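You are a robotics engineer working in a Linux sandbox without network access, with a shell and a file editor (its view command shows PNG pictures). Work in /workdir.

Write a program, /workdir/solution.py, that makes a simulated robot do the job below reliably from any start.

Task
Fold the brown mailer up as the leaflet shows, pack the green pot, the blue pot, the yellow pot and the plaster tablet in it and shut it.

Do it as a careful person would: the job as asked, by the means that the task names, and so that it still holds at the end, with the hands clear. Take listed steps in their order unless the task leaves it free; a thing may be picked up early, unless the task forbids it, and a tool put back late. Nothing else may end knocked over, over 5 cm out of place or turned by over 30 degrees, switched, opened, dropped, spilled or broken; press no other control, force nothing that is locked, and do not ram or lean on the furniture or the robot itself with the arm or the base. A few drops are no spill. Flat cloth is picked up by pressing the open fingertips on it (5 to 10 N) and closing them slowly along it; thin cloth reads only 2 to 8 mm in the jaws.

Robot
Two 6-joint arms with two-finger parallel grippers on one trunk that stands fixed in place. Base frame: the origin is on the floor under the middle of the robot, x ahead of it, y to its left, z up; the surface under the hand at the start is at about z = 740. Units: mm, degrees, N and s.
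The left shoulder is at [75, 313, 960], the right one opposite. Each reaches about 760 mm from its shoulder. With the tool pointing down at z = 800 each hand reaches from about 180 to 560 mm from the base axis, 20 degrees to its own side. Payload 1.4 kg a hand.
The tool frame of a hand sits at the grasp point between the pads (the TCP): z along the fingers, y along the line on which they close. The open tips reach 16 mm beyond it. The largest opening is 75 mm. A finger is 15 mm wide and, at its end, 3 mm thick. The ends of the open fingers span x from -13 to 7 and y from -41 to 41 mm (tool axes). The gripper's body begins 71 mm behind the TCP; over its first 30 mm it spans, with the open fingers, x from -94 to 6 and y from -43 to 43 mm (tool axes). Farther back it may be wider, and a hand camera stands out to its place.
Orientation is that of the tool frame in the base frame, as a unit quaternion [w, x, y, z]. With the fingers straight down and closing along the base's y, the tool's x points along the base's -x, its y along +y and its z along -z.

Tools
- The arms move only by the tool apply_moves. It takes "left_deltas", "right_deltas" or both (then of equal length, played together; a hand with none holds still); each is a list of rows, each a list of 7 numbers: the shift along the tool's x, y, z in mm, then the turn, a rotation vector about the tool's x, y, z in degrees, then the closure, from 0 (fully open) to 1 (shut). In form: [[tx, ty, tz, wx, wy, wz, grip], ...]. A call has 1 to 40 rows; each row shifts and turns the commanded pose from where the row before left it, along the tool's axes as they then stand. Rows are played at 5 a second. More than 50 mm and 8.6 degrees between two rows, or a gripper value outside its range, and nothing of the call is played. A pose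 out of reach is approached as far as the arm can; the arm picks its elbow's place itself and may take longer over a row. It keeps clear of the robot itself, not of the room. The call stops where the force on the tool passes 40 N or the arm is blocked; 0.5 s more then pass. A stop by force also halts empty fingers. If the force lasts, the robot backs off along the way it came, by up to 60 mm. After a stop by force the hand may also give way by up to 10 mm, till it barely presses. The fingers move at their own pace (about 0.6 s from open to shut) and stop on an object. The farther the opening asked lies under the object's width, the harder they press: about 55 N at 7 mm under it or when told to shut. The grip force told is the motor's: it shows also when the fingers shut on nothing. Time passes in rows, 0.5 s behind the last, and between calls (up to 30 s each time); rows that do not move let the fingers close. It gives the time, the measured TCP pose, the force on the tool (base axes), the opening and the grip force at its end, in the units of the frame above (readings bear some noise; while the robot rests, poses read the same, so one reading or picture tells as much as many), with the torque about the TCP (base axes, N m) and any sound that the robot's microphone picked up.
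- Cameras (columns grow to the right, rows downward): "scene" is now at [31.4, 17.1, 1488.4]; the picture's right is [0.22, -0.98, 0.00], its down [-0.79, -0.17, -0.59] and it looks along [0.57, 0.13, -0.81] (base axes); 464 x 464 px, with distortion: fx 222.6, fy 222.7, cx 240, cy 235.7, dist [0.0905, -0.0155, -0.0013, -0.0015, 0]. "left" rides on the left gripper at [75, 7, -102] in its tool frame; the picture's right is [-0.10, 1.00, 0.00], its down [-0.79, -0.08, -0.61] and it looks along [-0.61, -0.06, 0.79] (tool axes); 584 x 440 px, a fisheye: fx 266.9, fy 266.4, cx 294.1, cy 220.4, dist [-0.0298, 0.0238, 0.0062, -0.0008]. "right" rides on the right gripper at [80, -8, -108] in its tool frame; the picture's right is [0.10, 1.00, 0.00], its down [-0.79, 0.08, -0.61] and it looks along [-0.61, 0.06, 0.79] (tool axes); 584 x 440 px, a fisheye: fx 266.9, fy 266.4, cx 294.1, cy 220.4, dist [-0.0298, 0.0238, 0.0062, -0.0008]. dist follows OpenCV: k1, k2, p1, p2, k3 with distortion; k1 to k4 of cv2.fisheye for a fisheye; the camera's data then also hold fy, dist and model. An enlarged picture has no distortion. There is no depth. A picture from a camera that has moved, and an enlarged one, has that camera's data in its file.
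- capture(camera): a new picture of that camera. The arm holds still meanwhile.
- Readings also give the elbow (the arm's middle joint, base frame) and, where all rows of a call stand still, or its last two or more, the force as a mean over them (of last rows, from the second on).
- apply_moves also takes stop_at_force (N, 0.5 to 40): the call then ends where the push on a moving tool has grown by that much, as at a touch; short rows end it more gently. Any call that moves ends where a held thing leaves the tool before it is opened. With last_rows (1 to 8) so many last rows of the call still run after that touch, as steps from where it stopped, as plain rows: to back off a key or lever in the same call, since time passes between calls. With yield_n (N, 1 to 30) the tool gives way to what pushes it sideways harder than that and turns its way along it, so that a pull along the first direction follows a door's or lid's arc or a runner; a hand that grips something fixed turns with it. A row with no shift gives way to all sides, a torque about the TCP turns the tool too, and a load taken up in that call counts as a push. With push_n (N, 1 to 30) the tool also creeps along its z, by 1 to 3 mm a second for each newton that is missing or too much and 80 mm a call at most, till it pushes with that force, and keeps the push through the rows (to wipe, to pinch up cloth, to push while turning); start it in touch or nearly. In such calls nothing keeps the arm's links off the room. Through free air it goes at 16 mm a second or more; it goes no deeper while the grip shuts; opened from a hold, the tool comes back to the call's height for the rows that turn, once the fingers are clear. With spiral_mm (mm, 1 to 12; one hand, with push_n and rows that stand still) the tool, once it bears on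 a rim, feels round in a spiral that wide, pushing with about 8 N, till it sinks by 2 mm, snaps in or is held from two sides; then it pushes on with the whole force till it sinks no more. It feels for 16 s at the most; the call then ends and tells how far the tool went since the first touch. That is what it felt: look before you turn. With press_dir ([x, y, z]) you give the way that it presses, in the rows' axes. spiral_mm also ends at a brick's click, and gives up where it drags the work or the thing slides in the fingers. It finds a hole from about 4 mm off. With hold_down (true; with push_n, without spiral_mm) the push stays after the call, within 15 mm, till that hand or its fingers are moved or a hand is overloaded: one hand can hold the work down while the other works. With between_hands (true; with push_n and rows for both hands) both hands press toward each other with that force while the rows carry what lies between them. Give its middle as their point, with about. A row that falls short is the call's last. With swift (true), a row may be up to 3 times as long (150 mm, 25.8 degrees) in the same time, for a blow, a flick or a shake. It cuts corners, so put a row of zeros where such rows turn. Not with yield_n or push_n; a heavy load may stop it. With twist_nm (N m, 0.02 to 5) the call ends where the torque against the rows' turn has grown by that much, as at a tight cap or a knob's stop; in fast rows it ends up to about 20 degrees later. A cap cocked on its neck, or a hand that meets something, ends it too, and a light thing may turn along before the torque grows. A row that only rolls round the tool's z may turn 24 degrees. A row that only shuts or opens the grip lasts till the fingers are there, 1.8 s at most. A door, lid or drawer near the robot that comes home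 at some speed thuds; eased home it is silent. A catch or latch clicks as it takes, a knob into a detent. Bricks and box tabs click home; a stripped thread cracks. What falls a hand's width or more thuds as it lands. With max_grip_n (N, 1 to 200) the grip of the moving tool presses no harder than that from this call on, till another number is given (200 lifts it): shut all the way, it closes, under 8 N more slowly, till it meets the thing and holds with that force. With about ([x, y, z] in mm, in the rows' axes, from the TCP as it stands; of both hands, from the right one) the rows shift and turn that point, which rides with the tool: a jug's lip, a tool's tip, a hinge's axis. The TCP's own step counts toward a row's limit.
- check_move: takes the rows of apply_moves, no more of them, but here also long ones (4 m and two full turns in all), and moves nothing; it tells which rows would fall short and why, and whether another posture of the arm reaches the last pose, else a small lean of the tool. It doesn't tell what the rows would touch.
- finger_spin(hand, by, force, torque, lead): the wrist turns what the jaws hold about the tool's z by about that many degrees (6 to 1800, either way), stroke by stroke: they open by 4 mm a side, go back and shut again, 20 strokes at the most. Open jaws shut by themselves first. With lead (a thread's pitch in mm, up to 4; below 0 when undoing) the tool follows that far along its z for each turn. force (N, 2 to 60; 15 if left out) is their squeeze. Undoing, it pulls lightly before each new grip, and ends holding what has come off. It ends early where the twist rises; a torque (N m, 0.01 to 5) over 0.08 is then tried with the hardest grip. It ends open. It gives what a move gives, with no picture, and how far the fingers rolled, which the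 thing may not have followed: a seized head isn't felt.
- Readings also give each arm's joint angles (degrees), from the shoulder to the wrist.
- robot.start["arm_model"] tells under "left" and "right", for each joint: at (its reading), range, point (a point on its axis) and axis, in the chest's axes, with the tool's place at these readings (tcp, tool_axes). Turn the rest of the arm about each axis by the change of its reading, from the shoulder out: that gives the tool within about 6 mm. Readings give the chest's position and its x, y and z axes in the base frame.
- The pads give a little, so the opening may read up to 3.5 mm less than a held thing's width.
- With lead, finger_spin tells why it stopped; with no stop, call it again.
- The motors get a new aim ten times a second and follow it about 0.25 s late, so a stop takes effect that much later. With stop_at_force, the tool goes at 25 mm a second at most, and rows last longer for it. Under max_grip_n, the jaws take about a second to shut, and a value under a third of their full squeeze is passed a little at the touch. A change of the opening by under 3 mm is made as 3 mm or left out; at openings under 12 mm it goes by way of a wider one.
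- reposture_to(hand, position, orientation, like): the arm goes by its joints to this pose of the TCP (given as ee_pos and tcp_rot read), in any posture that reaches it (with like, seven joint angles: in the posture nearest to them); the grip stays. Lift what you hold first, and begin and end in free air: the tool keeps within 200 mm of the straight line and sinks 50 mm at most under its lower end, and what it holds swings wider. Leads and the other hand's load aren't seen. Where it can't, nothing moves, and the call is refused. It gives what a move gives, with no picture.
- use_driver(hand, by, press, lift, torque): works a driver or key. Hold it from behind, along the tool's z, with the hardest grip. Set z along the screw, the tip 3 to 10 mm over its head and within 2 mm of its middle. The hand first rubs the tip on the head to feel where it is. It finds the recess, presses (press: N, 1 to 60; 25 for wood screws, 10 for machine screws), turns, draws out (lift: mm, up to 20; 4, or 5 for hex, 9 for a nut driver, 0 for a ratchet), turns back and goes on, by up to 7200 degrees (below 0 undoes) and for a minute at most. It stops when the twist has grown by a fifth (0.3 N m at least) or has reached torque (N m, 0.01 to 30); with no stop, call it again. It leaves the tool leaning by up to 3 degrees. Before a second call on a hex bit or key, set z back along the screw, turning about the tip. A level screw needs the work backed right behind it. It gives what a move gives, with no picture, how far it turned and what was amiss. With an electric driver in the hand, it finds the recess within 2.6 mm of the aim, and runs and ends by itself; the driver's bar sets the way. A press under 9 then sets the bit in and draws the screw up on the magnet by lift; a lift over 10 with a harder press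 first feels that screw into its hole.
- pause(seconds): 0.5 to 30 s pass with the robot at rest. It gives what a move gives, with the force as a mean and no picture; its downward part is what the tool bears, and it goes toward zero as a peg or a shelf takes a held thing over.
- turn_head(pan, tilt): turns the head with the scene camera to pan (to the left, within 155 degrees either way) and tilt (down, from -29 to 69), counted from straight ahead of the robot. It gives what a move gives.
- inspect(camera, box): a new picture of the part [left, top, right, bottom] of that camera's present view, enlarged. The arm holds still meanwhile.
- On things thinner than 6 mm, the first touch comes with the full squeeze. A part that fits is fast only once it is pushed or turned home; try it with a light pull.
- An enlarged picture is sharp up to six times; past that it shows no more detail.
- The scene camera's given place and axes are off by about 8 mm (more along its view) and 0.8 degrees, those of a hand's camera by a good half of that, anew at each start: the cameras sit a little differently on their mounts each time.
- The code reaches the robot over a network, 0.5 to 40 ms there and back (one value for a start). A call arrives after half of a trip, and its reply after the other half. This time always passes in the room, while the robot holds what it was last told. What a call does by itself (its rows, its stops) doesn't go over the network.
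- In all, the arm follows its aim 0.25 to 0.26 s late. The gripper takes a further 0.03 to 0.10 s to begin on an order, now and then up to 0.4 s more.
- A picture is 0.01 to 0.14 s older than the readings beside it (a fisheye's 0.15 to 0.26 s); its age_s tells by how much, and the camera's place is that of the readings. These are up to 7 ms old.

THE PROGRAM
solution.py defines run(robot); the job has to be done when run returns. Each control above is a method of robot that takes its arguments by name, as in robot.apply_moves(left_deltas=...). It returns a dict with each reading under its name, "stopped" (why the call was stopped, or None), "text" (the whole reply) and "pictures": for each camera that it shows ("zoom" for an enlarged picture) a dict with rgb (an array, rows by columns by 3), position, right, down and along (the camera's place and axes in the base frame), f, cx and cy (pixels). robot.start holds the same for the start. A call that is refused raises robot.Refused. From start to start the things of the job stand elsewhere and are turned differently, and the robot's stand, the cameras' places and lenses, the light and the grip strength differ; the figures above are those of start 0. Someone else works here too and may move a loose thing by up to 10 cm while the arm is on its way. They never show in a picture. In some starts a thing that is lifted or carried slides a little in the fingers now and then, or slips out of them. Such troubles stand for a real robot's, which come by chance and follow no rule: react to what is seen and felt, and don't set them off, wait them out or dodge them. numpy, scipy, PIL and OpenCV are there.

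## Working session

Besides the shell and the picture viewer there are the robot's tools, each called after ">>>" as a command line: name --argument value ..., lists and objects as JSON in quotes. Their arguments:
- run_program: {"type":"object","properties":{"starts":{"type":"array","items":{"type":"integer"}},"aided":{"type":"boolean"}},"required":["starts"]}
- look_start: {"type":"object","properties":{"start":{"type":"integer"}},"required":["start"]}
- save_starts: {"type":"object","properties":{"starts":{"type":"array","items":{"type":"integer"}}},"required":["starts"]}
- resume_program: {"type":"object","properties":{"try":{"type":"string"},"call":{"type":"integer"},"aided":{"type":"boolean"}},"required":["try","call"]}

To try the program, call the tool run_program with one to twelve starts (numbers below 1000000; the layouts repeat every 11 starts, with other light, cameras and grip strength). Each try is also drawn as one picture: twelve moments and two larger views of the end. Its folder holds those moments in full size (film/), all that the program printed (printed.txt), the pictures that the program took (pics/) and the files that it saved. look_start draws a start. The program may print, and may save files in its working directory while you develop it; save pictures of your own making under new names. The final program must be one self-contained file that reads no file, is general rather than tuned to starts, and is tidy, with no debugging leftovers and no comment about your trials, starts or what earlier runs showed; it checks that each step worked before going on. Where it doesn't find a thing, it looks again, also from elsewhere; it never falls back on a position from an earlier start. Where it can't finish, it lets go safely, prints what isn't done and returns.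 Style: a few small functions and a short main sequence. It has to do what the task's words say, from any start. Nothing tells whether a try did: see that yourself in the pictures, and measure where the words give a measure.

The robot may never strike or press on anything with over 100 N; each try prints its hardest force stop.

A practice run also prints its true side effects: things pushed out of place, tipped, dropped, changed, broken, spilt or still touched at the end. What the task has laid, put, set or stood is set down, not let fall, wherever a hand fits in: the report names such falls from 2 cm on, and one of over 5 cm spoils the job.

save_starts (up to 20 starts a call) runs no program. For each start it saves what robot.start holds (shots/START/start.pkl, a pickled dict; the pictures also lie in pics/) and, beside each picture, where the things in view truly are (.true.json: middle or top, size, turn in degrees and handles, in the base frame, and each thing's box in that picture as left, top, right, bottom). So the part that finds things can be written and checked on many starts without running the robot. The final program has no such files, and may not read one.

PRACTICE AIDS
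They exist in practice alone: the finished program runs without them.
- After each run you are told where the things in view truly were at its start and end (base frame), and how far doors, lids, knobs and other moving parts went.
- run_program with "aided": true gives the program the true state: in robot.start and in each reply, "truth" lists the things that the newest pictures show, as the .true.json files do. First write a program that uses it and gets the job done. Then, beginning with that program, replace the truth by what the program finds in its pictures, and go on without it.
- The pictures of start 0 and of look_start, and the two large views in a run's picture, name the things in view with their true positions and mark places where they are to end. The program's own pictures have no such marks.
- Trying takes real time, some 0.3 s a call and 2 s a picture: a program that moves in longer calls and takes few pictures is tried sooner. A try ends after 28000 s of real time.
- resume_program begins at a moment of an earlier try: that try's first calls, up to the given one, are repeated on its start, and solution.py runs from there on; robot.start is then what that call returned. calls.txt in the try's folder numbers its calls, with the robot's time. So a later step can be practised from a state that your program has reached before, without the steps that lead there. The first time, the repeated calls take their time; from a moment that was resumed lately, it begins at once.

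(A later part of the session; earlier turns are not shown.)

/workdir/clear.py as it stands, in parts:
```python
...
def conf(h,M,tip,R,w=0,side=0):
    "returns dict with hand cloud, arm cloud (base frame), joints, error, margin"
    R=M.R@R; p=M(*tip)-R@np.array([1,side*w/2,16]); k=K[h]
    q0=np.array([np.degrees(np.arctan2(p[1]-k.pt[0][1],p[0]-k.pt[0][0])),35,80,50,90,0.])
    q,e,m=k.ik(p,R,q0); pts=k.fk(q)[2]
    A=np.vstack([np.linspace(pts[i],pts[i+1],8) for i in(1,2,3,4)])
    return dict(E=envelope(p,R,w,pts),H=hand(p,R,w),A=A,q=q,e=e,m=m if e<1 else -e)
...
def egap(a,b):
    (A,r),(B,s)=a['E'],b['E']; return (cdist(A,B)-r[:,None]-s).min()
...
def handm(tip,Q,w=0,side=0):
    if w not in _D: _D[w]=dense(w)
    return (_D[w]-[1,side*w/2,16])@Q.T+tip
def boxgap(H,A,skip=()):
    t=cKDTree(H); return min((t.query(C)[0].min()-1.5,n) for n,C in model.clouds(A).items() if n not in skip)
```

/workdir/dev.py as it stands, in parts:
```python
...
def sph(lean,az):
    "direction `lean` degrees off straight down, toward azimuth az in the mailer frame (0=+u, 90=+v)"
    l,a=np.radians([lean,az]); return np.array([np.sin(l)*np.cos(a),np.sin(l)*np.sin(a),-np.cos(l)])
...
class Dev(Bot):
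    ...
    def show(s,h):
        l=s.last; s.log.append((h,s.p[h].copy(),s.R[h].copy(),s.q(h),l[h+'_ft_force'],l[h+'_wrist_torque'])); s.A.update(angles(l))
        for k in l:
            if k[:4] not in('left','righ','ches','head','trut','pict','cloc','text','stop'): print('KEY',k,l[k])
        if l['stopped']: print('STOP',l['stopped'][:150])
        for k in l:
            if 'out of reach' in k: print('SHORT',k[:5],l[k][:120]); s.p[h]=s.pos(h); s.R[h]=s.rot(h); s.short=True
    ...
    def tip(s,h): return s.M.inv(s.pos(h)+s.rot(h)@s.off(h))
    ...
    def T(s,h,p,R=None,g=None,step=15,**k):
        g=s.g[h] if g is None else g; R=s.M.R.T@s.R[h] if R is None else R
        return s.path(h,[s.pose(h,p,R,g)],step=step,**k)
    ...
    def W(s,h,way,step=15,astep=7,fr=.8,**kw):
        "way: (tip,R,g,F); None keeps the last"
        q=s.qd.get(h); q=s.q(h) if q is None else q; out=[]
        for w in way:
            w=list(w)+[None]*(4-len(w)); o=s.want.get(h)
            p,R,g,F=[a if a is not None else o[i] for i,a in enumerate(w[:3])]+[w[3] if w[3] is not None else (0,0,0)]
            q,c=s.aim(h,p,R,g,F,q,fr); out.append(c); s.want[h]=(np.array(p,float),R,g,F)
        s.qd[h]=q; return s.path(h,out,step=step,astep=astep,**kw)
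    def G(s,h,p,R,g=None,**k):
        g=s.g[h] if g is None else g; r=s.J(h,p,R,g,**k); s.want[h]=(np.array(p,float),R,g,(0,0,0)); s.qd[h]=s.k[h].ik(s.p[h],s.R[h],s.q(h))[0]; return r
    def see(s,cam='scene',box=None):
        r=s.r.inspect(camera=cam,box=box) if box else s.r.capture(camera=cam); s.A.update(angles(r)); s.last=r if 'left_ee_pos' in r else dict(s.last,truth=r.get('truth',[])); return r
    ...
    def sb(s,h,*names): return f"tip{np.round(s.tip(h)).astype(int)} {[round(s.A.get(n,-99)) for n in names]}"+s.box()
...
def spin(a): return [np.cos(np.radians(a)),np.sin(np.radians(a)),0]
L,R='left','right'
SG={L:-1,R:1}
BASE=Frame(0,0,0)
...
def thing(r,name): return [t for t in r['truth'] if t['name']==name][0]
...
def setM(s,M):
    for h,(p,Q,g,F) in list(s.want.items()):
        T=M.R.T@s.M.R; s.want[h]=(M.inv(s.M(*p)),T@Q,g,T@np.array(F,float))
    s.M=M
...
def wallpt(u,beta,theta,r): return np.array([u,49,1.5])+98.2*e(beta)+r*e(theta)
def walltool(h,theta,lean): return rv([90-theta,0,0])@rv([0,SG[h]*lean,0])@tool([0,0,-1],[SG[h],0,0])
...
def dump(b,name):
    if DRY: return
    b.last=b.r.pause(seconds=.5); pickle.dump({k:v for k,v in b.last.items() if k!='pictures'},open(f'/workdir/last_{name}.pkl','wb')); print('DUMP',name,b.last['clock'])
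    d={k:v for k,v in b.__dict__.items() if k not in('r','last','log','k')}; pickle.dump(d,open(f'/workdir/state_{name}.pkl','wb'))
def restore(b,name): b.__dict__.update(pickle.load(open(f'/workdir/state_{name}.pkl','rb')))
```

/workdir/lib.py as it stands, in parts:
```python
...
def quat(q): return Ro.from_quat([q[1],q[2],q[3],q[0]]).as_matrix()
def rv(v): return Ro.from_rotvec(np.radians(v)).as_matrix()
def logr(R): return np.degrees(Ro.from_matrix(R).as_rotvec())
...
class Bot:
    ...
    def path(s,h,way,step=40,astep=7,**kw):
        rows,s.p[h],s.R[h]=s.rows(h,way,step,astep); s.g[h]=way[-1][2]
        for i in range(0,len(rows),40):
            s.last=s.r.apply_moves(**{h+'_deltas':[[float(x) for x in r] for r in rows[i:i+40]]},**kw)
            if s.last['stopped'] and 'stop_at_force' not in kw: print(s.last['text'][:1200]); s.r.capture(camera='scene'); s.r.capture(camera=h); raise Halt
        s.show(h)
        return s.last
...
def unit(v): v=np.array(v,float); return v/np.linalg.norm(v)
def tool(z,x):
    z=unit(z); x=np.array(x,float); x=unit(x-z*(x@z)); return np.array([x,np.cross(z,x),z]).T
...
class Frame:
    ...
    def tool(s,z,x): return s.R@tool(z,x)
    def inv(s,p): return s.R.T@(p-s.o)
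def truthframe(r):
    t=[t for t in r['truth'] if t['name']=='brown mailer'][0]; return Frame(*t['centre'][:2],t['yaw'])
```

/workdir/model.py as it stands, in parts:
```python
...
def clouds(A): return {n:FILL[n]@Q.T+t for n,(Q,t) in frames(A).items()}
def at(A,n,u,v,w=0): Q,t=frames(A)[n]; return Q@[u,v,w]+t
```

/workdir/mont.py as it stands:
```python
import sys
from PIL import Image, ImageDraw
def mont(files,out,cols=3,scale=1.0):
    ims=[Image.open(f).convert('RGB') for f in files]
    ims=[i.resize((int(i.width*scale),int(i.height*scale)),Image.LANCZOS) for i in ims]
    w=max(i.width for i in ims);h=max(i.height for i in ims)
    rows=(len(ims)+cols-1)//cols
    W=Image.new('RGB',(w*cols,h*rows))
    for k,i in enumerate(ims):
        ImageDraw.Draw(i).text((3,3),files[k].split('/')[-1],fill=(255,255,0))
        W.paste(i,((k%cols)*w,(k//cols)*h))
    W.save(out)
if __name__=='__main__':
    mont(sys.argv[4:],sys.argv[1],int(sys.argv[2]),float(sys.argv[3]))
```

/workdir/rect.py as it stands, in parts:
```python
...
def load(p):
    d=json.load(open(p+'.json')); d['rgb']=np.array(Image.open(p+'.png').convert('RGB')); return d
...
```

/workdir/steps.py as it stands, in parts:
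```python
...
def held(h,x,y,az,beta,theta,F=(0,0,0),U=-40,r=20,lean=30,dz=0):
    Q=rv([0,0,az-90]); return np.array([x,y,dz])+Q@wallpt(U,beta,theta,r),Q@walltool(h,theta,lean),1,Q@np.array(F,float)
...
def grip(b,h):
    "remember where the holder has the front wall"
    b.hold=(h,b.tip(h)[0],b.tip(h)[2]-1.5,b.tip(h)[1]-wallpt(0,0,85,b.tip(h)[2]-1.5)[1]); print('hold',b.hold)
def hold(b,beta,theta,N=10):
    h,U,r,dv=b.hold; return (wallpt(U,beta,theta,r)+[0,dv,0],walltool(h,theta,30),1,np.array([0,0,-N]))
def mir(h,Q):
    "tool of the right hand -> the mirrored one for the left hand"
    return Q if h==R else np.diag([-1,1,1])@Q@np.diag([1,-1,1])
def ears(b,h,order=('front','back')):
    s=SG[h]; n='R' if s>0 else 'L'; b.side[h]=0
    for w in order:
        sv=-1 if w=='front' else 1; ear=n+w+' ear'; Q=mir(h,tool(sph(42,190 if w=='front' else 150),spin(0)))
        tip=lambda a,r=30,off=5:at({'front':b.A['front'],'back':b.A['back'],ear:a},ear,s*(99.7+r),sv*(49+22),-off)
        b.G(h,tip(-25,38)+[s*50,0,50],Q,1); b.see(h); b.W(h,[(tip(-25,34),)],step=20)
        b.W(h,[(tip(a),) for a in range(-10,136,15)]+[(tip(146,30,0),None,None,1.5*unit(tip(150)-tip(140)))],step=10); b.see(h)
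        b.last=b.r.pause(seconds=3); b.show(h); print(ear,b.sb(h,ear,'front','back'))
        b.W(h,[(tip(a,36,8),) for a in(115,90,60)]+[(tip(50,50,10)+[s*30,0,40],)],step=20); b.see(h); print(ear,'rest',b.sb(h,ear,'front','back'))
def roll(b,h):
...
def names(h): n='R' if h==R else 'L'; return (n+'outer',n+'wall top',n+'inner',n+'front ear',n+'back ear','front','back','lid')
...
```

```bash
cd /workdir && cat > solution.py <<'E'
import sys,os; sys.path.insert(0,'/workdir')
from steps import *
import dev
def run(robot):
  try:
    b=Dev(robot); restore(b,'pinched'); b.setM(BASE); S=lambda m='':print(m,b.sb(R,'front','back','lid'))
    b.W(L,[held(L,406-22*t,27-52*t,-2+60*t,50+10*t,50+15*t,dz=8) for t in np.linspace(0,1,7)])
    b.W(L,[held(L,390-.53*d,-20-.85*d,58,t,t,(0,1.5,-4)) for t,d in zip(range(70,141,10),(30,30,25,15,5,0,0,0))]+[held(L,390,-20,58,146,146,(0,0,-4))]); b.see(); S('top')
    dump(b,'top')
    c=np.array([455,65,36.]) if dev.DRY else np.array(thing(b.last,'brown mailer')['centre'])-[0,0,740]
    U,V=np.array(spin(-32)),np.array(spin(58)); P=c+55*U; Q=tool(sph(32,45),spin(225)); n=unit([0,0,1]-.8*V)
    b.G(R,P+60*n,Q,1); b.W(R,[(P+15*n,),(P,)],step=6); S('touch')
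    for F,t in((8,150),(15,155),(22,160)):
        b.W(L,[held(L,390,-20,58,t,t,(0,0,-3))])
        b.W(R,[(P+[0,0,-(t-143)*.7],None,None,F*(.15*V-[0,0,1]))],step=15); b.see(); S(F)
    b.last=b.r.pause(seconds=4); b.show(R); S('dwell')
    b.W(R,[(P+10*n,),(P+100*n,),(P+[-100,-200,150],)],step=30)
    b.W(L,[held(L,390,-20,58,t,t,dz=z) for t,z in((135,5),(120,15),(105,20),(90,20),(75,20))],step=20); b.see(); S('back')
  except Halt: pass
E
python3 dry.py pinched
```

```text
cmd calls 18 time 26

phys calls 18 time 23
```

>>> resume_program --try "025_start0" --call 67 --aided true

```text
start 0: the program ran to its end; ended at 148 s after 19 calls; force stops 0; side effects: post box front is still touched; picture: runs/033_start0/film.png
truly, at the start (base frame, mm): brown mailer middle [416.0, 61.0, 741.0], turned -94.0 degrees; green pot middle [593.0, 257.0, 754.0], turned 108.0 degrees; brown mailer inside top [420.0, 60.0, 743.0], turned -94.0 degrees; blue pot middle [528.0, 335.0, 754.0], turned 101.0 degrees; yellow pot middle [586.0, -125.0, 754.0], turned 15.0 degrees; plaster tablet middle [559.0, -211.0, 750.0], turned -95.0 degrees; tall blue weir middle [500.0, -400.0, 784.0], turned -90.0 degrees; middle yellow weir middle [500.0, -440.0, 779.0], turned -90.0 degrees; trap lid middle [388.0, -595.0, 753.0], turned -90.0 degrees; low green weir middle [500.0, -360.0, 774.0], turned -90.0 degrees; trap tank middle [570.0, -609.0, 792.0], turned -90.0 degrees; brown mailer left inner wall middle [428.0, 246.0, 741.0], turned to 0.0 degrees (shut 90.0, open 0.0); brown mailer right inner wall middle [404.0, -125.0, 741.0], turned to 0.0 degrees (shut 90.0, open 0.0); brown mailer left wall top middle [426.0, 218.0, 741.0], turned to 0.0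 degrees (shut 90.0, open 0.0); plate middle [680.0, 690.0, 831.0], turned 90.0 degrees; brown mailer left front ear middle [351.0, 186.0, 741.0], turned to -0.0 degrees (shut 90.0, open 0.0)
truly, at the end (base frame, mm): brown mailer middle [418.0, 17.0, 812.0], turned -32.0 degrees; brown mailer inside top [419.0, 19.0, 809.0], turned -32.0 degrees; blue pot middle [330.0, 376.0, 754.0], turned 113.0 degrees; yellow pot middle [329.0, -299.0, 754.0], turned -4.0 degrees; plaster tablet middle [331.0, -367.0, 750.0], turned -116.0 degrees; brown mailer front wall middle [404.0, -4.0, 882.0], turned to 5.3 degrees (shut 90.0, open 0.0); brown mailer left front ear middle [301.0, 60.0, 880.0], turned to -0.0 degrees (shut 90.0, open 0.0); brown mailer left outer wall middle [308.0, 85.0, 811.0], turned to -1.1 degrees (shut 90.0, open 0.0); brown mailer left wall top middle [283.0, 100.0, 810.0], turned to -0.0 degrees (shut 90.0, open 0.0); brown mailer back wall middle [441.0, 53.0, 769.0], turned to 74.3 degrees (shut 90.0, open 0.0); brown mailer left back ear middle [338.0, 116.0, 768.0], turned to 0.8 degrees (shut 90.0, open 0.0); brown mailer left inner wall middle [259.0, 114.0, 810.0], turned to -0.0 degrees (shut 90.0, open 0.0); brown mailer right front ear middle [506.0, -68.0, 882.0], turned to 0.0 degrees (shut 90.0, open 0.0); brown mailer lid middle [479.0, 115.0, 777.0], turned to 0.9 degrees (shut 90.0, open 0.0); brown mailer left lid wing middle [386.0, 174.0, 777.0], turned to 1.2 degrees (shut 90.0, open 0.0); brown mailer right outer wall middle [527.0, -52.0, 813.0], turned to -0.7 degrees (shut 90.0, open 0.0)
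truly, parts that move: brown mailer left inner wall turns from 90 (shut) to 0 (open) degrees: 0 at the start, 0 to 0 on the way, -0 at the end; brown mailer right inner wall turns from 90 (shut) to 0 (open) degrees: 0 at the start, 0 to 0.1 on the way, 0.1 at the end; brown mailer left wall top turns from 90 (shut) to 0 (open) degrees: 0 at the start, 0 to 0 on the way, -0 at the end; brown mailer left front ear turns from 90 (shut) to 0 (open) degrees: -0 at the start, -0 to -0 on the way, -0 at the end; brown mailer front wall turns from 90 (shut) to 0 (open) degrees: 3.4 at the start, 3.4 to 16.2 on the way, 5.3 at the end; brown mailer right wall top turns from 90 (shut) to 0 (open) degrees: 0.2 at the start, 0.2 to 0.2 on the way, 0.2 at the end; brown mailer left outer wall turns from 90 (shut) to 0 (open) degrees: 0.2 at the start, -1.2 to 0.2 on the way, -1.1 at the end; brown mailer right outer wall turns from 90 (shut) to 0 (open) degrees: 0.5 at the start, -0.7 to 0.5 on the way, -0.7 at the end
top tip[ 456 -196  117] [7, 137, 3] box[456  67  36] yaw-31.0 tilt139
DUMP top 124.7
touch tip[502  37  38] [7, 137, 3] box[456  67  36] yaw-31.0 tilt140
8 tip[501  38  35] [9, 138, 5] box[457  68  36] yaw-31.0 tilt143
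15 tip[501  39  32] [11, 139, 8] box[458  70  36] yaw-31.0 tilt147
22 tip[497  38  27] [16, 140, 8] box[458  70  36] yaw-31.0 tilt148
dwell tip[497  38  27] [16, 140, 8] box[459  70  35] yaw-31.0 tilt148
back tip[ 401 -163  187] [5, 74, 1] box[418  17  72] yaw-32.0 tilt68
```

```bash
cd /workdir
cat > t1.py <<'E'
from clear import *
from steps import *
M=Frame(420,0,-90)
hold=conf(L,M,(-35,-52,15),walltool(L,88,30))
for w in('front','back'):
  sv=-1 if w=='front' else 1; ear='R'+w+' ear'
  for lean in(15,22,30,42):
    for az in((190,170) if w=='front' else (150,120,100)):
      Q=tool(sph(lean,az),spin(0)); out=[]; eg=99; mm=99
      for a in(-25,0,30,60,90,120,146):
        A={'front':87,'back':73,ear:a,'Rwall top':90}
        if w=='back': A['Rfront ear']=95
        t=at(A,ear,99.7+27,sv*71,-5); g=boxgap(handm(t,Q),A,skip=(ear,)); out.append(f'{g[0]:.0f}{g[1][:6]}')
        c=conf(R,M,t,Q); eg=min(eg,egap(c,hold)); mm=min(mm,c['m'])
      print(w,lean,az,round(eg),round(mm),out)
E
python3 t1.py
```

```text
front 15 190 -22 51 ['4front', '8front', '8front', '14front', '19front', '16front', '9front']
front 15 170 -23 55 ['7front', '9front', '7front', '11front', '15front', '13front', '7front']
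front 22 190 -15 54 ['8front', '6Rinner', '8Rinner', '15Rinner', '20Router', '17front', '10front']
front 22 170 -15 49 ['11front', '8Rinner', '8Rinner', '11front', '15front', '12front', '5front']
front 30 190 0 51 ['5Rinner', '1Rinner', '2Rinner', '7Rinner', '19Rinner', '18front', '10front']
front 30 170 0 43 ['10Rinner', '3Rinner', '2Rinner', '10Rinner', '15front', '11front', '4front']
front 42 190 23 46 ['-0Rinner', '-1Rinner', '-1Rinner', '0Rinner', '6Rinner', '16Rinner', '11front']
front 42 170 23 36 ['9Rinner', '0Rinner', '1Rinner', '2Rinner', '10Rinner', '10front', '2front']
back 15 150 -22 52 ['-1Rlid w', '-1Rlid w', '2Rlid w', '13Rlid w', '18Rlid w', '17Rlid w', '10Rlid w']
back 15 120 -27 54 ['-1lid', '-1Rlid w', '10Rlid w', '21Rlid w', '24back', '22back', '16back']
back 15 100 -25 56 ['-1lid', '0lid', '12Rlid w', '22back', '24back', '23back', '16back']
back 22 150 -18 50 ['-1Rlid w', '0Rlid w', '8Rlid w', '17Rinner', '22Rlid w', '21Rlid w', '14Rlid w']
back 22 120 -22 53 ['-1Rlid w', '5Rlid w', '14Rinner', '22back', '24Rfront', '22back', '16back']
back 22 100 -23 56 ['-1Rlid w', '5back', '17back', '22back', '22Rfront', '23Rfront', '16back']
back 30 150 -8 48 ['-1Rlid w', '0Rinner', '4Rinner', '10Rinner', '22Rinner', '22back', '15back']
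back 30 120 -22 52 ['0Rlid w', '7Rinner', '9Rinner', '18Rinner', '21Rfront', '20Rfront', '16back']
back 30 100 -27 55 ['0Rlid w', '9back', '18Rinner', '21Rfront', '18Rfront', '18Rfront', '16back']
back 42 150 12 45 ['1Rinner', '1Rinner', '-1Rinner', '1Rinner', '10Rinner', '17Rinner', '14back']
back 42 120 -16 41 ['0Rinner', '-0Rinner', '1Rinner', '5Rinner', '13Rfront', '12Rfront', '10Rfront']
back 42 100 -25 46 ['2back', '6Rfront', '6Rfront', '7front', '8Rfront', '7front', '6front']
```

```bash
cd /workdir && cat >> steps.py <<'E'
def sidetool(b,h,V=-20,vl=15):
    s=SG[h]; RT=lambda lean:mir(h,rv([0,lean,0])@rv([vl,0,0])@tool([0,0,-1],[0,-1,0]))
    return RT,(lambda u,z,lean,w,F=(0,0,0):((s*u,V,z),RT(lean),1-w/75,np.array(F)*[s,1,1]))
def precrease(b,h):
    o=b.hold[0]; RT,pt=sidetool(b,h,-15); b.side[h]=0; S=lambda m='':print(m,b.sb(h,*names(h)))
    b.G(h,*pt(250,50,45,0)[:3]); b.W(o,[hold(b,10,80,0),hold(b,25,88,0)]); b.see(h); S('pitched')
    b.W(h,[pt(225,10,45,0),pt(194,9,45,0),pt(190,26,45,0)],step=10); S('under')
    b.W(o,[hold(b,10,85,0),hold(b,0,85,10)]); S('laid')
    arc=lambda a,r=38,F=0:pt(154.5+r*np.cos(np.radians(a))+4*np.sin(np.radians(a)),1.5+r*np.sin(np.radians(a))-4*np.cos(np.radians(a)),45,0,(0,0,-F))
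    b.W(h,[arc(a) for a in range(45,166,15)]+[arc(168,38,1.5)],step=10); b.see(h); S('over')
    b.last=b.r.pause(seconds=3); b.show(h); b.W(h,[arc(a,42) for a in(140,110,80)]+[pt(200,60,45,0)],step=20); b.see(h); S('rest')
def roll3(b,h):
    o=b.hold[0]; RT,pt=sidetool(b,h); up=np.sign(RT(45)[2,1]); S=lambda m='':print(m,b.sb(h,*names(h)),b.last[h+'_grip_width'])
    b.side[h]=-up; b.G(h,*pt(200,50,45,72)[:3]); b.W(o,[hold(b,10,80,0),hold(b,25,88,0)]); b.see(h); S('pitched')
    b.W(h,[pt(180,8,45,72),pt(145,7,45,72),pt(140,16,45,72)],step=10); S('under')
    b.W(o,[hold(b,10,85,0),hold(b,0,88,10)]); S('laid')
    b.W(h,[pt(130,22,45,72),pt(118,26,45,72),pt(108,28,45,66)],step=10); b.see(h); S('up')
    b.side[h]=up
    for p in((62,72,45,62),(62,53,31,52),(67,35,18,41),(80,23,9,26),(92,18,0,14),(95,18,0,10.5)):
        b.W(h,[pt(*p)],step=8); S(p)
    b.see(h); print(b.last['text'][-200:])
E
cat > solution.py <<'E'
import sys,os; sys.path.insert(0,'/workdir')
from steps import *
import dev
def run(robot):
  try:
    b=Dev(robot); restore(b,'walls'); b.W(L,[hold(b,0,88)]); b.see()
    if not dev.DRY:
        M=truthframe(b.last); b.setM(M); grip(b,L); print(M.o)
    else: b.A.update(front=87,back=73)
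    precrease(b,R); dump(b,'preR'); ears(b,R); dump(b,'earsR2'); roll3(b,R); dump(b,'rolled2')
    b.W(R,[(None,None,.65)]); b.W(R,[(b.want[R][0]+[0,0,70],)]); b.see(R); print(b.sb(R,*names(R)))
  except Halt: pass
E
python3 dry.py walls
```

```text
cmd calls 45 time 56
!! call 40 {'gap': (-3, 'body', 'w1', 1)}
!! call 41 {'gap': (-1, 'body', 'w1', 0)}
phys calls 45 time 54
```

```bash
cd /workdir && sed -i 's/(80,23,9,26),(92,18,0,14),(95,18,0,10.5)/(80,23,10,26),(92,18,3,14),(95,18,2,10.5)/' steps.py && python3 dry.py walls
```

```text
cmd calls 45 time 55

phys calls 45 time 53
```

>>> resume_program --try "030_start0" --call 76 --aided true

```text
start 0: the program ran to its end; ended at 214 s after 48 calls; force stops 0; side effects: post box front is still touched; picture: runs/034_start0/film.png
truly, at the start (base frame, mm): brown mailer middle [416.0, 61.0, 741.0], turned -94.0 degrees; green pot middle [593.0, 257.0, 754.0], turned 108.0 degrees; brown mailer inside top [420.0, 60.0, 743.0], turned -94.0 degrees; blue pot middle [528.0, 335.0, 754.0], turned 101.0 degrees; yellow pot middle [586.0, -125.0, 754.0], turned 15.0 degrees; plaster tablet middle [559.0, -211.0, 750.0], turned -95.0 degrees; tall blue weir middle [500.0, -400.0, 784.0], turned -90.0 degrees; middle yellow weir middle [500.0, -440.0, 779.0], turned -90.0 degrees; trap lid middle [388.0, -595.0, 753.0], turned -90.0 degrees; low green weir middle [500.0, -360.0, 774.0], turned -90.0 degrees; trap tank middle [570.0, -609.0, 792.0], turned -90.0 degrees; brown mailer left inner wall middle [428.0, 246.0, 741.0], turned to 0.0 degrees (shut 90.0, open 0.0); brown mailer right inner wall middle [404.0, -125.0, 741.0], turned to 0.0 degrees (shut 90.0, open 0.0); brown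 mailer left wall top middle [426.0, 218.0, 741.0], turned to 0.0 degrees (shut 90.0, open 0.0); plate middle [680.0, 690.0, 831.0], turned 90.0 degrees; brown mailer left front ear middle [351.0, 186.0, 741.0], turned to -0.0 degrees (shut 90.0, open 0.0)
truly, at the end (base frame, mm): brown mailer middle [442.0, -5.0, 741.0], turned -91.0 degrees; green pot middle [400.0, 377.0, 754.0], turned 125.0 degrees; brown mailer inside top [446.0, -5.0, 743.0], turned -91.0 degrees; yellow pot middle [329.0, -299.0, 754.0], turned -4.0 degrees; plaster tablet middle [331.0, -367.0, 750.0], turned -116.0 degrees; brown mailer front wall middle [390.0, -4.0, 767.0], turned to 84.5 degrees (shut 90.0, open 0.0); brown mailer right front ear middle [387.0, -125.0, 765.0], turned to -1.9 degrees (shut 90.0, open 0.0); brown mailer left front ear middle [393.0, 117.0, 765.0], turned to -0.1 degrees (shut 90.0, open 0.0); brown mailer right inner wall middle [439.0, -158.0, 774.0], turned to 1.4 degrees (shut 90.0, open 0.0); brown mailer left outer wall middle [444.0, 124.0, 742.0], turned to 1.0 degrees (shut 90.0, open 0.0); brown mailer right wall top middle [439.0, -159.0, 746.0], turned to 90.3 degrees (shut 90.0, open 0.0); brown mailer right outer wall middle [439.0, -134.0, 742.0], turned to 1.1 degrees (shut 90.0, open 0.0); brown mailer back wall middle [500.0, -6.0, 765.0], turned to 68.5 degrees (shut 90.0, open 0.0); brown mailer left wall top middle [445.0, 153.0, 743.0], turned to 1.3 degrees (shut 90.0, open 0.0); brown mailer right back ear middle [497.0, -127.0, 764.0], turned to -0.6 degrees (shut 90.0, open 0.0); brown mailer right lid wing middle [525.0, -117.0, 834.0], turned to 0.4 degrees (shut 90.0, open 0.0)
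truly, parts that move: brown mailer left inner wall turns from 90 (shut) to 0 (open) degrees: 0 at the start, 0 to 0.2 on the way, 0.2 at the end; brown mailer right inner wall turns from 90 (shut) to 0 (open) degrees: 0 at the start, -3.5 to 13.5 on the way, 1.4 at the end; brown mailer left wall top turns from 90 (shut) to 0 (open) degrees: 0 at the start, 0 to 1.4 on the way, 1.3 at the end; brown mailer left front ear turns from 90 (shut) to 0 (open) degrees: -0 at the start, -0.1 to -0 on the way, -0.1 at the end; brown mailer front wall turns from 90 (shut) to 0 (open) degrees: 3.4 at the start, 3.3 to 86.2 on the way, 84.5 at the end; brown mailer right wall top turns from 90 (shut) to 0 (open) degrees: 0.2 at the start, 0.2 to 157.3 on the way, 90.3 at the end; brown mailer left outer wall turns from 90 (shut) to 0 (open) degrees: 0.2 at the start, -2.2 to 3 on the way, 1 at the end; brown mailer right outer wall turns from 90 (shut) to 0 (open) degrees: 0.5 at the start, -1.1 to 2.9 on the way, 1.1 at the end
hold ('left', np.float64(-36.39489036520666), np.float64(11.512942852056312), np.float64(-0.8377310342305293))
[422. -12. 740.]
pitched tip[251 -14  52] [1, 0, 0, 0, 0, 57, 73, 1] box[ 8 20 24] yaw-91.0 tilt27
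under tip[196 -12  22] [3, 8, 7, 0, 0, 58, 73, 1] box[ 6 18 24] yaw-91.0 tilt26
laid tip[195 -20  21] [3, 22, 14, -1, 0, 81, 73, 1] box[ 4 17  1] yaw-91.0 tilt0
over tip[123 -14  13] [0, 157, 10, -1, 0, 81, 73, 1] box[ 4 17  1] yaw-91.0 tilt0
rest tip[200 -16  59] [0, 90, 2, -1, 0, 81, 73, 1] box[ 5 17  1] yaw-91.0 tilt0
DUMP preR 162.1
Rfront ear tip[104 -49  25] [3, 81, 73] box[ 3 20  1] yaw-90.0 tilt0
Rfront ear rest tip[168 -22  68] [2, 81, 73] box[ 2 22  1] yaw-89.0 tilt0
Rback ear tip[73 47 33] [-1, 81, 67] box[ 5 19  1] yaw-91.0 tilt0
Rback ear rest tip[168  27  73] [-1, 81, 67] box[ 5 19  1] yaw-91.0 tilt0
DUMP earsR2 191.3
pitched tip[200 -21  50] [0, 80, 0, 1, -1, 58, 68, -1] box[ 6 20 23] yaw-91.0 tilt26 72.0
under tip[143 -19  13] [0, 80, 0, -6, -1, 59, 68, -1] box[ 6 16 23] yaw-92.0 tilt25 71.9
laid tip[148 -23   9] [3, 80, 0, -1, -1, 84, 68, -1] box[ 9 18  8] yaw-91.0 tilt3 72.2
up tip[141 -20   5] [3, 80, 0, -1, -1, 84, 68, -1] box[ 3 20  6] yaw-91.0 tilt3 66.2
(62, 72, 45, 62) tip[ 91 -16  43] [3, 80, 0, -1, -1, 84, 68, -1] box[ 3 20  6] yaw-91.0 tilt3 63.1
(62, 53, 31, 52) tip[ 94 -16  27] [3, 86, 0, -8, -1, 85, 68, -1] box[ 1 20  6] yaw-91.0 tilt3 52.6
(67, 35, 18, 41) tip[105 -18  18] [3, 95, 0, -13, -1, 85, 68, -1] box[ 0 19  6] yaw-91.0 tilt3 40.8
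(80, 23, 10, 26) tip[116 -20  13] [3, 104, 0, -11, -1, 85, 68, -1] box[-4 20  4] yaw-91.0 tilt1 26.2
(92, 18, 3, 14) tip[122 -22  13] [3, 108, 0, -8, -1, 85, 68, -1] box[-7 19  2] yaw-91.0 tilt0 14.4
(95, 18, 2, 10.5) tip[124 -23  14] [0, 112, -4, -9, -1, 85, 68, -1] box[-7 20  1] yaw-91.0 tilt0 10.9
]
right joints allow a turn about the tool's z of: [90.0, -150.0]
chest position: [-0.4, 0.0, 959.8]
chest axes: [[1.0, 0.0, 0.0002], [0.0, 1.0, 0.0], [-0.0002, 0.0, 1.0]]
head pan, tilt: [12.5, 54.0]
DUMP rolled2 211.8
tip[ 99 -20  85] [1, 90, 1, -2, -1, 84, 68, -1] box[-7 20  1] yaw-91.0 tilt0
```

```bash
cd /workdir && cat runs/034_start0/calls.txt | sed -n 1,14p | cut -c1-150; tail -c 300 runs/034_start0/calls.txt; grep -n "pause" runs/034_start0/calls.txt; python3 - <<'E'
import sys; sys.path.insert(0,'/workdir')
from steps import *
for n in('walls','preR'):
    d=pickle.load(open(f'state_{n}.pkl','rb')); l=pickle.load(open(f'last_{n}.pkl','rb'))
    M=d['M']; Q=quat(l['left_tcp_rot']); tip=M.inv(np.array(l['left_ee_pos'])+Q@[1,0,16])
    print(n,M.o,'want',d['want'][L][0],d['want'][L][3],'tip',tip,'rot err',logr(M.R.T@Q@d['want'][L][1].T),'F',M.R.T@l['left_ft_force'], 'dirn',d['dirn'][L])
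    t=[t for t in l['truth'] if t['name'] in('brown mailer','brown mailer front wall')]
    for x in t: print(x['name'],M.inv(np.array(x['centre'])),x.get('now'))
    q=np.array(l['left_joint angles'])[[0,1,3,4,5,6]]; print('q-qd',q-d['qd'][L])
E
```

```text
1 3.0 s apply_moves
2 5.0 s apply_moves
3 7.9 s apply_moves
4 9.3 s apply_moves
5 12.8 s apply_moves
6 14.1 s apply_moves
7 15.3 s apply_moves
8 16.2 s apply_moves
9 17.6 s apply_moves
10 20.9 s apply_moves
11 22.8 s apply_moves
12 25.8 s apply_moves
13 27.1 s apply_moves
14 30.5 s apply_moves
moves
112 204.3 s apply_moves
113 204.3 s capture
114 205.1 s apply_moves
115 206.2 s apply_moves
116 207.4 s apply_moves
117 208.3 s apply_moves
118 209.6 s apply_moves
119 210.8 s apply_moves
120 210.8 s capture
121 211.8 s pause
122 212.6 s apply_moves
123 214.1 s apply_moves
124 214.1 s capture
46:46 87.9 s pause
67:67 116.0 s pause
70:70 130.1 s pause
76:76 142.2 s pause
86:86 158.7 s pause
89:89 162.1 s pause
95:95 174.9 s pause
103:103 187.9 s pause
106:106 191.3 s pause
121:121 211.8 s pause
walls [416.  -4. 740.] want [-34.6 -52.4  15.8] [  0   0 -10] tip [-29.2 -44.5  12.9] rot err [ 1.1 -1.9 -0.6] F [-2.2 -4.7 11. ] dirn [-1.  1. -1.  1. -1. -1.]
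brown mailer [8. 6. 1.] None
brown mailer front wall [  8. -45.  27.] 86.2
q-qd [-0.5  1.1 -0.1 -2.8 -1.2 -0.7]
preR [422. -12. 740.] want [-36.4 -51.   13. ] [  0   0 -10] tip [-30.5 -36.3  12.9] rot err [ 2.8 -1.5  0. ] F [-2.9 -1.8 13.3] dirn [ 1.  1.  1. -1.  1.  1.]
brown mailer [ 4.7 17.1  1. ] None
brown mailer front wall [  4.6 -34.9  26. ] 81.4
q-qd [-0.3  1.  -0.3 -3.7  0.2 -0.5]
```

```bash
cd /workdir && python3 - <<'E'
s=open('steps.py').read()
s=s.replace("""    h,U,r,dv=b.hold; return (wallpt(U,beta,theta,r)+[0,dv,0],walltool(h,theta,30),1,np.array([0,0,-N]))""",
"""    h,U,r,dv=b.hold; Mh=getattr(b,'Mh',b.M); T=b.M.R.T@Mh.R
    return (b.M.inv(Mh(*(wallpt(U,beta,theta,r)+[0,dv,0]))),T@walltool(h,theta,30),1,np.array([0,0,-N]))
def look(b,cam):
    import dev
    b.see(cam)
    if dev.DRY: return
    try:
        t=thing(b.last,'brown mailer'); M=truthframe(b.last); M.o=M(0,-49*(1-np.cos(np.radians(t['tilt']))),0); b.setM(M)
    except IndexError: print('no box')""")
s=s.replace("b.G(h,tip(-25,38)+[s*50,0,50],Q,1); b.see(h);","b.G(h,tip(-25,38)+[s*50,0,50],Q,1); look(b,h);")
s=s.replace("""hold(b,25,88,0)]); b.see(h); S('pitched')""","""hold(b,25,88,0)]); look(b,h); S('pitched')""")
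s=s.replace("""b.W(o,[hold(b,10,85,0),hold(b,0,88,10)]); S('laid')""","""b.W(o,[hold(b,10,88,0),hold(b,0,92,10)]); look(b,h); S('laid')""")
open('steps.py','w').write(s)
E
cat > solution.py <<'E'
import sys,os; sys.path.insert(0,'/workdir')
from steps import *
import dev
def run(robot):
  try:
    b=Dev(robot); restore(b,'preR'); b.Mh=b.M; b.W(L,[hold(b,0,94)])
    if dev.DRY: b.A.update(front=87,back=73)
    ears(b,R); dump(b,'earsR2'); roll3(b,R); dump(b,'rolled2')
    b.W(R,[(None,None,.65)]); b.W(R,[(b.want[R][0]+[0,0,70],)]); b.see(R); print(b.sb(R,*names(R)))
  except Halt: pass
E
python3 dry.py preR
```

```text
!! call 13 {'gap': (-5, 'body', 'body', 15)}
cmd calls 35 time 42
!! call 31 {'gap': (-1, 'body', 'w1', 0)}
phys calls 35 time 41
```

>>> resume_program --try "034_start0" --call 89 --aided true

```text
start 0: the program ran to its end; ended at 215 s after 37 calls; force stops 0; side effects: post box front is still touched; picture: runs/035_start0/film.png
truly, at the start (base frame, mm): brown mailer middle [416.0, 61.0, 741.0], turned -94.0 degrees; green pot middle [593.0, 257.0, 754.0], turned 108.0 degrees; brown mailer inside top [420.0, 60.0, 743.0], turned -94.0 degrees; blue pot middle [528.0, 335.0, 754.0], turned 101.0 degrees; yellow pot middle [586.0, -125.0, 754.0], turned 15.0 degrees; plaster tablet middle [559.0, -211.0, 750.0], turned -95.0 degrees; tall blue weir middle [500.0, -400.0, 784.0], turned -90.0 degrees; middle yellow weir middle [500.0, -440.0, 779.0], turned -90.0 degrees; trap lid middle [388.0, -595.0, 753.0], turned -90.0 degrees; low green weir middle [500.0, -360.0, 774.0], turned -90.0 degrees; trap tank middle [570.0, -609.0, 792.0], turned -90.0 degrees; brown mailer left inner wall middle [428.0, 246.0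, 741.0], turned to 0.0 degrees (shut 90.0, open 0.0); brown mailer right inner wall middle [404.0, -125.0, 741.0], turned to 0.0 degrees (shut 90.0, open 0.0); brown mailer left wall top middle [426.0, 218.0, 741.0], turned to 0.0 degrees (shut 90.0, open 0.0); plate middle [680.0, 690.0, 831.0], turned 90.0 degrees; brown mailer left front ear middle [351.0, 186.0, 741.0], turned to -0.0 degrees (shut 90.0, open 0.0)
truly, at the end (base frame, mm): brown mailer middle [447.0, -8.0, 741.0], turned -90.0 degrees; green pot middle [400.0, 377.0, 754.0], turned 125.0 degrees; brown mailer inside top [451.0, -8.0, 743.0], turned -90.0 degrees; yellow pot middle [329.0, -299.0, 754.0], turned -4.0 degrees; plaster tablet middle [331.0, -367.0, 750.0], turned -116.0 degrees; brown mailer front wall middle [397.0, -8.0, 767.0], turned to 88.2 degrees (shut 90.0, open 0.0); brown mailer left front ear middle [397.0, 113.0, 766.0], turned to -0.0 degrees (shut 90.0, open 0.0); brown mailer right inner wall middle [447.0, -161.0, 774.0], turned to 1.5 degrees (shut 90.0, open 0.0); brown mailer right front ear middle [397.0, -129.0, 766.0], turned to -0.3 degrees (shut 90.0, open 0.0); brown mailer left outer wall middle [447.0, 121.0, 742.0], turned to 1.0 degrees (shut 90.0, open 0.0); brown mailer right wall top middle [447.0, -162.0, 746.0], turned to 90.3 degrees (shut 90.0, open 0.0); brown mailer right outer wall middle [447.0, -137.0, 742.0], turned to 1.0 degrees (shut 90.0, open 0.0); brown mailer right lid wing middle [522.0, -118.0, 837.0], turned to -1.3 degrees (shut 90.0, open 0.0); brown mailer right back ear middle [499.0, -129.0, 765.0], turned to 6.9 degrees (shut 90.0, open 0.0); brown mailer back wall middle [502.0, -8.0, 766.0], turned to 75.0 degrees (shut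 90.0, open 0.0); brown mailer left wall top middle [447.0, 150.0, 742.0], turned to -0.0 degrees (shut 90.0, open 0.0)
truly, parts that move: brown mailer left inner wall turns from 90 (shut) to 0 (open) degrees: 0 at the start, 0 to 0 on the way, -0 at the end; brown mailer right inner wall turns from 90 (shut) to 0 (open) degrees: 0 at the start, -4.2 to 13.5 on the way, 1.5 at the end; brown mailer left wall top turns from 90 (shut) to 0 (open) degrees: 0 at the start, 0 to 0 on the way, -0 at the end; brown mailer left front ear turns from 90 (shut) to 0 (open) degrees: -0 at the start, -0 to -0 on the way, -0 at the end; brown mailer front wall turns from 90 (shut) to 0 (open) degrees: 86.2 at the start, 57.1 to 91 on the way, 88.2 at the end; brown mailer right lid wing turns from 90 (shut) to 0 (open) degrees: 0.4 at the start, -2.1 to 0.4 on the way, -1.3 at the end; brown mailer left outer wall turns from 90 (shut) to 0 (open) degrees: 0.9 at the start, 0.7 to 1.9 on the way, 1 at the end; brown mailer back wall turns from 90 (shut) to 0 (open) degrees: 72.9 at the start, 70.4 to 80.9 on the way, 75 at the end
Rfront ear tip[ 82 -55  20] [4, 89, 73] box[-3 15  1] yaw-88.0 tilt0
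Rfront ear rest tip[169 -20  63] [1, 88, 73] box[-3 18  1] yaw-88.0 tilt0
Rback ear tip[110  66  38] [6, 89, 70] box[-2 -5  1] yaw-89.0 tilt0
Rback ear rest tip[169  28  74] [7, 90, 81] box[ 1 -9  1] yaw-92.0 tilt0
DUMP earsR2 192.2
pitched tip[195   9  51] [0, 84, 0, 1, 7, 58, 76, 0] box[ 0  5 23] yaw-91.0 tilt26 72.0
under tip[141 -25  13] [0, 84, 0, 1, 7, 58, 76, 0] box[ 0  5 23] yaw-91.0 tilt26 72.0
laid tip[147 -31   9] [3, 84, 0, 0, 7, 88, 75, 0] box[0 0 4] yaw-91.0 tilt2 72.4
up tip[139 -24   6] [3, 84, 0, 0, 7, 88, 75, 0] box[-6  4  3] yaw-89.0 tilt1 67.1
(62, 72, 45, 62) tip[ 89 -20  43] [3, 84, 0, 0, 7, 88, 75, 0] box[-8  5  3] yaw-89.0 tilt1 62.8
(62, 53, 31, 52) tip[ 90 -21  27] [3, 88, 0, 0, 7, 88, 75, 0] box[-9  4  3] yaw-90.0 tilt1 52.4
(67, 35, 18, 41) tip[ 98 -25  18] [3, 94, 0, 0, 7, 88, 75, 0] box[-9  4  3] yaw-90.0 tilt1 41.8
(80, 23, 10, 26) tip[108 -27  14] [1, 108, 0, 0, 7, 88, 75, 0] box[-11   4   1] yaw-90.0 tilt0 26.2
(92, 18, 3, 14) tip[118 -27  14] [2, 110, 0, 0, 7, 88, 75, 0] box[-11   4   1] yaw-90.0 tilt0 15.6
(95, 18, 2, 10.5) tip[123 -26  13] [1, 108, -4, 0, 7, 88, 75, 0] box[-11   4   1] yaw-90.0 tilt0 9.5
]
right joints allow a turn about the tool's z of: [90.0, -150.0]
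chest position: [-0.4, 0.0, 959.8]
chest axes: [[1.0, 0.0, 0.0002], [0.0, 1.0, 0.0], [-0.0002, 0.0, 1.0]]
head pan, tilt: [12.5, 54.0]
DUMP rolled2 212.1
tip[ 99 -20  85] [1, 90, 2, 0, 7, 88, 75, 0] box[-11   4   1] yaw-90.0 tilt0
```

```bash
cd /workdir && cat > t1.py <<'E'
from clear import *
from steps import *
import itertools,model
M=Frame(435,-5,-90)
holds={U:conf(L,M,(U,-51,13),walltool(L,88,30)) for U in(-32,-70)}
angs=(-25,0,30,60,90,120,146)
for w in('front','back'):
  sv=-1 if w=='front' else 1; ear='R'+w+' ear'; res=[]
  AA=[dict({'front':87,'back':73,ear:a,'Rwall top':90},**({'Rfront ear':95} if w=='back' else {})) for a in angs]
  TR=[cKDTree(np.vstack([C for n,C in model.clouds(A).items() if n!=ear])) for A in AA]
  for lean,az,sp,z in itertools.product((20,28,35),(110,130,150,170,190),(-40,-20,0,20),(24,32)):
      Q=tool(sph(lean,az),spin(sp)); g=[]; eg={U:99 for U in holds}
      for a,A,T in zip(angs,AA,TR):
        t=at(A,ear,99.7+26,sv*(49+z),-5); g.append(T.query(handm(t,Q))[0].min()-1.5)
        if a==146:
          c=conf(R,M,t,Q)
          for U in holds: eg[U]=egap(c,holds[U])
      res.append((round(min(g),1),round(eg[-32]),round(eg[-70]),lean,az,sp,z,np.round(g).astype(int).tolist()))
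  for k in(1,2):
    print(w,k); [print(r) for r in sorted([r for r in res if r[k]>3],reverse=True)[:5]]
E
python3 t1.py
```

```text
front 1
(np.float64(5.1), 10, 47, 35, 170, 0, 32, [14, 5, 5, 12, 17, 14, 6])
(np.float64(4.4), 9, 43, 35, 190, 20, 32, [14, 7, 4, 8, 16, 15, 9])
(np.float64(4.0), 8, 44, 35, 170, 20, 32, [18, 10, 5, 6, 10, 9, 4])
(np.float64(3.0), 10, 47, 35, 190, 0, 32, [7, 3, 4, 9, 19, 19, 11])
(np.float64(1.8), 4, 34, 28, 190, -40, 32, [10, 3, 2, 8, 3, 4, 10])
front 2
(np.float64(10.9), -16, 18, 20, 190, 0, 32, [11, 12, 13, 17, 20, 18, 12])
(np.float64(8.8), -17, 18, 20, 170, 0, 32, [13, 13, 13, 14, 17, 15, 9])
(np.float64(8.4), -19, 11, 20, 190, -20, 32, [12, 8, 10, 16, 22, 17, 11])
(np.float64(8.4), -21, 10, 20, 190, 20, 32, [15, 13, 11, 13, 15, 14, 8])
(np.float64(7.9), -20, 11, 20, 170, -20, 32, [13, 10, 10, 17, 20, 14, 8])
back 1
(np.float64(-0.6), 15, 50, 35, 170, 20, 32, [-1, 3, 0, 8, 15, 15, 8])
(np.float64(-0.6), 6, 31, 28, 130, -40, 32, [-1, 0, 0, 6, 5, 5, 0])
(np.float64(-0.7), 25, 59, 35, 190, 20, 32, [-1, 0, 1, 3, 3, 1, 0])
(np.float64(-0.7), 13, 49, 35, 170, 20, 24, [0, 1, -1, 2, 10, 15, 8])
(np.float64(-0.7), 6, 30, 20, 130, -40, 24, [-1, 0, 0, 0, 0, 0, -1])
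back 2
(np.float64(2.1), -26, 5, 35, 110, 0, 24, [2, 9, 12, 20, 19, 18, 15])
(np.float64(1.8), -21, 15, 35, 130, 20, 32, [2, 2, 4, 10, 21, 20, 14])
(np.float64(1.7), -22, 9, 28, 130, 20, 24, [2, 2, 4, 11, 19, 20, 14])
(np.float64(0.9), 0, 35, 35, 150, 20, 32, [2, 1, 3, 8, 16, 20, 13])
(np.float64(0.9), -17, 20, 35, 130, 0, 24, [1, 2, 3, 11, 22, 21, 15])
```

```bash
cd /workdir && python3 - <<'E'
s=open('steps.py').read()
s=s.replace("tool(sph(42,190 if w=='front' else 150),spin(0))","tool(sph(35,170 if w=='front' else 155),spin(0 if w=='front' else 15))")
s=s.replace("tip=lambda a,r=30,off=5:at({'front':b.A['front'],'back':b.A['back'],ear:a},ear,s*(99.7+r),sv*(49+22),-off)","tip=lambda a,r=24,off=5:at({'front':b.A['front'],'back':b.A['back'],ear:a},ear,s*(99.7+r),sv*(49+31),-off)")
s=s.replace("b.G(h,tip(-25,38)+[s*50,0,50],Q,1); look(b,h); b.W(h,[(tip(-25,34),)],step=20)","b.G(h,tip(-30,30)+[s*50,0,50],Q,1); look(b,h); b.W(h,[(tip(-30,28),)],step=20); print('start',b.tip(h)-tip(-30,28))")
s=s.replace("tip(146,30,0)","tip(148,26,0)").replace("(tip(a,36,8),) for a in(115,90,60)]+[(tip(50,50,10)+[s*30,0,40],)]","(tip(a,28,8),) for a in(115,90,60)]+[(tip(50,30,10)+[s*30,0,60],)]")
open('steps.py','w').write(s)
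E
sed -i 's/ears(b,R); dump(b,.earsR2.); /ears(b,R); dump(b,"earsR2")\n    if not dev.DRY and min(b.A["Rfront ear"],b.A["Rback ear"])<80: return\n    /' solution.py; python3 dry.py preR
```

```text
!! call 5 {'gap': (-1, 'body', 'body', 13)}
!! call 13 {'gap': (-15, 'body', 'body', 13)}
!! call 16 {'gap': (-3, 'body', 'body', 0)}
cmd calls 35 time 40
!! call 5 {'gap': (-3, 'fin', 'body', 12)}
!! call 13 {'gap': (-6, 'fin', 'body', 12)}
!! call 16 {'gap': (-4, 'fin', 'body', 0)}
!! call 31 {'gap': (-1, 'body', 'w1', 0)}
phys calls 35 time 39
```

>>> resume_program --try "034_start0" --call 89 --aided true

```text
start 0: the program ran to its end; ended at 190 s after 18 calls; force stops 0; side effects: post box front is still touched; post box flap is still touched; picture: runs/036_start0/film.png
truly, at the start (base frame, mm): brown mailer middle [416.0, 61.0, 741.0], turned -94.0 degrees; green pot middle [593.0, 257.0, 754.0], turned 108.0 degrees; brown mailer inside top [420.0, 60.0, 743.0], turned -94.0 degrees; blue pot middle [528.0, 335.0, 754.0], turned 101.0 degrees; yellow pot middle [586.0, -125.0, 754.0], turned 15.0 degrees; plaster tablet middle [559.0, -211.0, 750.0], turned -95.0 degrees; tall blue weir middle [500.0, -400.0, 784.0], turned -90.0 degrees; middle yellow weir middle [500.0, -440.0, 779.0], turned -90.0 degrees; trap lid middle [388.0, -595.0, 753.0], turned -90.0 degrees; low green weir middle [500.0, -360.0, 774.0], turned -90.0 degrees; trap tank middle [570.0, -609.0, 792.0], turned -90.0 degrees; brown mailer left inner wall middle [428.0, 246.0, 741.0], turned to 0.0 degrees (shut 90.0, open 0.0); brown mailer right inner wall middle [404.0, -125.0, 741.0], turned to 0.0 degrees (shut 90.0, open 0.0); brown mailer left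 wall top middle [426.0, 218.0, 741.0], turned to 0.0 degrees (shut 90.0, open 0.0); plate middle [680.0, 690.0, 831.0], turned 90.0 degrees; brown mailer left front ear middle [351.0, 186.0, 741.0], turned to -0.0 degrees (shut 90.0, open 0.0)
truly, at the end (base frame, mm): brown mailer middle [441.0, -13.0, 741.0], turned -89.0 degrees; brown mailer inside top [445.0, -13.0, 743.0], turned -89.0 degrees; yellow pot middle [329.0, -299.0, 754.0], turned -4.0 degrees; plaster tablet middle [331.0, -367.0, 750.0], turned -116.0 degrees; brown mailer front wall middle [393.0, -14.0, 767.0], turned to 91.4 degrees (shut 90.0, open 0.0); brown mailer right lid wing middle [487.0, -123.0, 840.0], turned to -1.4 degrees (shut 90.0, open 0.0); brown mailer left front ear middle [392.0, 107.0, 766.0], turned to -0.0 degrees (shut 90.0, open 0.0); brown mailer right inner wall middle [443.0, -168.0, 773.0], turned to 0.8 degrees (shut 90.0, open 0.0); brown mailer right back ear middle [484.0, -133.0, 765.0], turned to 17.8 degrees (shut 90.0, open 0.0); brown mailer left outer wall middle [440.0, 116.0, 742.0], turned to 0.8 degrees (shut 90.0, open 0.0); brown mailer right wall top middle [443.0, -168.0, 745.0], turned to 88.4 degrees (shut 90.0, open 0.0); brown mailer back wall middle [489.0, -13.0, 767.0], turned to 93.2 degrees (shut 90.0, open 0.0); brown mailer right outer wall middle [443.0, -142.0, 741.0], turned to 0.0 degrees (shut 90.0, open 0.0); brown mailer right front ear middle [415.0, -112.0, 765.0], turned to 94.9 degrees (shut 90.0, open 0.0); brown mailer left back ear middle [487.0, 108.0, 765.0], turned to 0.8 degrees (shut 90.0, open 0.0); brown mailer left wall top middle [440.0, 145.0, 742.0], turned to -0.0 degrees (shut 90.0, open 0.0)
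truly, parts that move: brown mailer left inner wall turns from 90 (shut) to 0 (open) degrees: 0 at the start, 0 to 0 on the way, -0 at the end; brown mailer right inner wall turns from 90 (shut) to 0 (open) degrees: 0 at the start, 0 to 1.5 on the way, 0.8 at the end; brown mailer left wall top turns from 90 (shut) to 0 (open) degrees: 0 at the start, 0 to 0 on the way, -0 at the end; brown mailer left front ear turns from 90 (shut) to 0 (open) degrees: -0 at the start, -0 to -0 on the way, -0 at the end; brown mailer front wall turns from 90 (shut) to 0 (open) degrees: 81.4 at the start, 81.4 to 91.4 on the way, 91.4 at the end; brown mailer right wall top turns from 90 (shut) to 0 (open) degrees: 90.2 at the start, 88.4 to 90.2 on the way, 88.4 at the end; brown mailer right front ear turns from 90 (shut) to 0 (open) degrees: -1.4 at the start, -1.4 to 166.3 on the way, 94.9 at the end; brown mailer left outer wall turns from 90 (shut) to 0 (open) degrees: 0.8 at the start, 0.8 to 0.8 on the way, 0.8 at the end
start [-0.3 -0.3 -0.2]
Rfront ear tip[ 79 -37  31] [166, 91, 73] box[0 0 1] yaw-91.0 tilt0
Rfront ear rest tip[156 -34  91] [95, 91, 73] box[0 0 1] yaw-91.0 tilt0
start [2.8 2.8 5.1]
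Rback ear tip[115  65  41] [23, 91, 78] box[-4  2  1] yaw-89.0 tilt0
KEY the left forearm leant on something, up to 6 N 
Rback ear rest tip[156  37  94] [18, 91, 93] box[-4  2  1] yaw-89.0 tilt0
DUMP earsR2 190.2
```

```bash
cd /workdir && ls runs/036_start0/film; python3 mont.py m.png 2 1 $(ls runs/036_start0/film/*.png | sed -n '9p;10p;11p;12p')
```

```text
00_161s.png
01_161s.png
02_172s.png
03_172s.png
04_172s.png
05_172s.png
06_183s.png
07_183s.png
08_183s.png
09_183s.png
10_190s.png
11_190s.png
```

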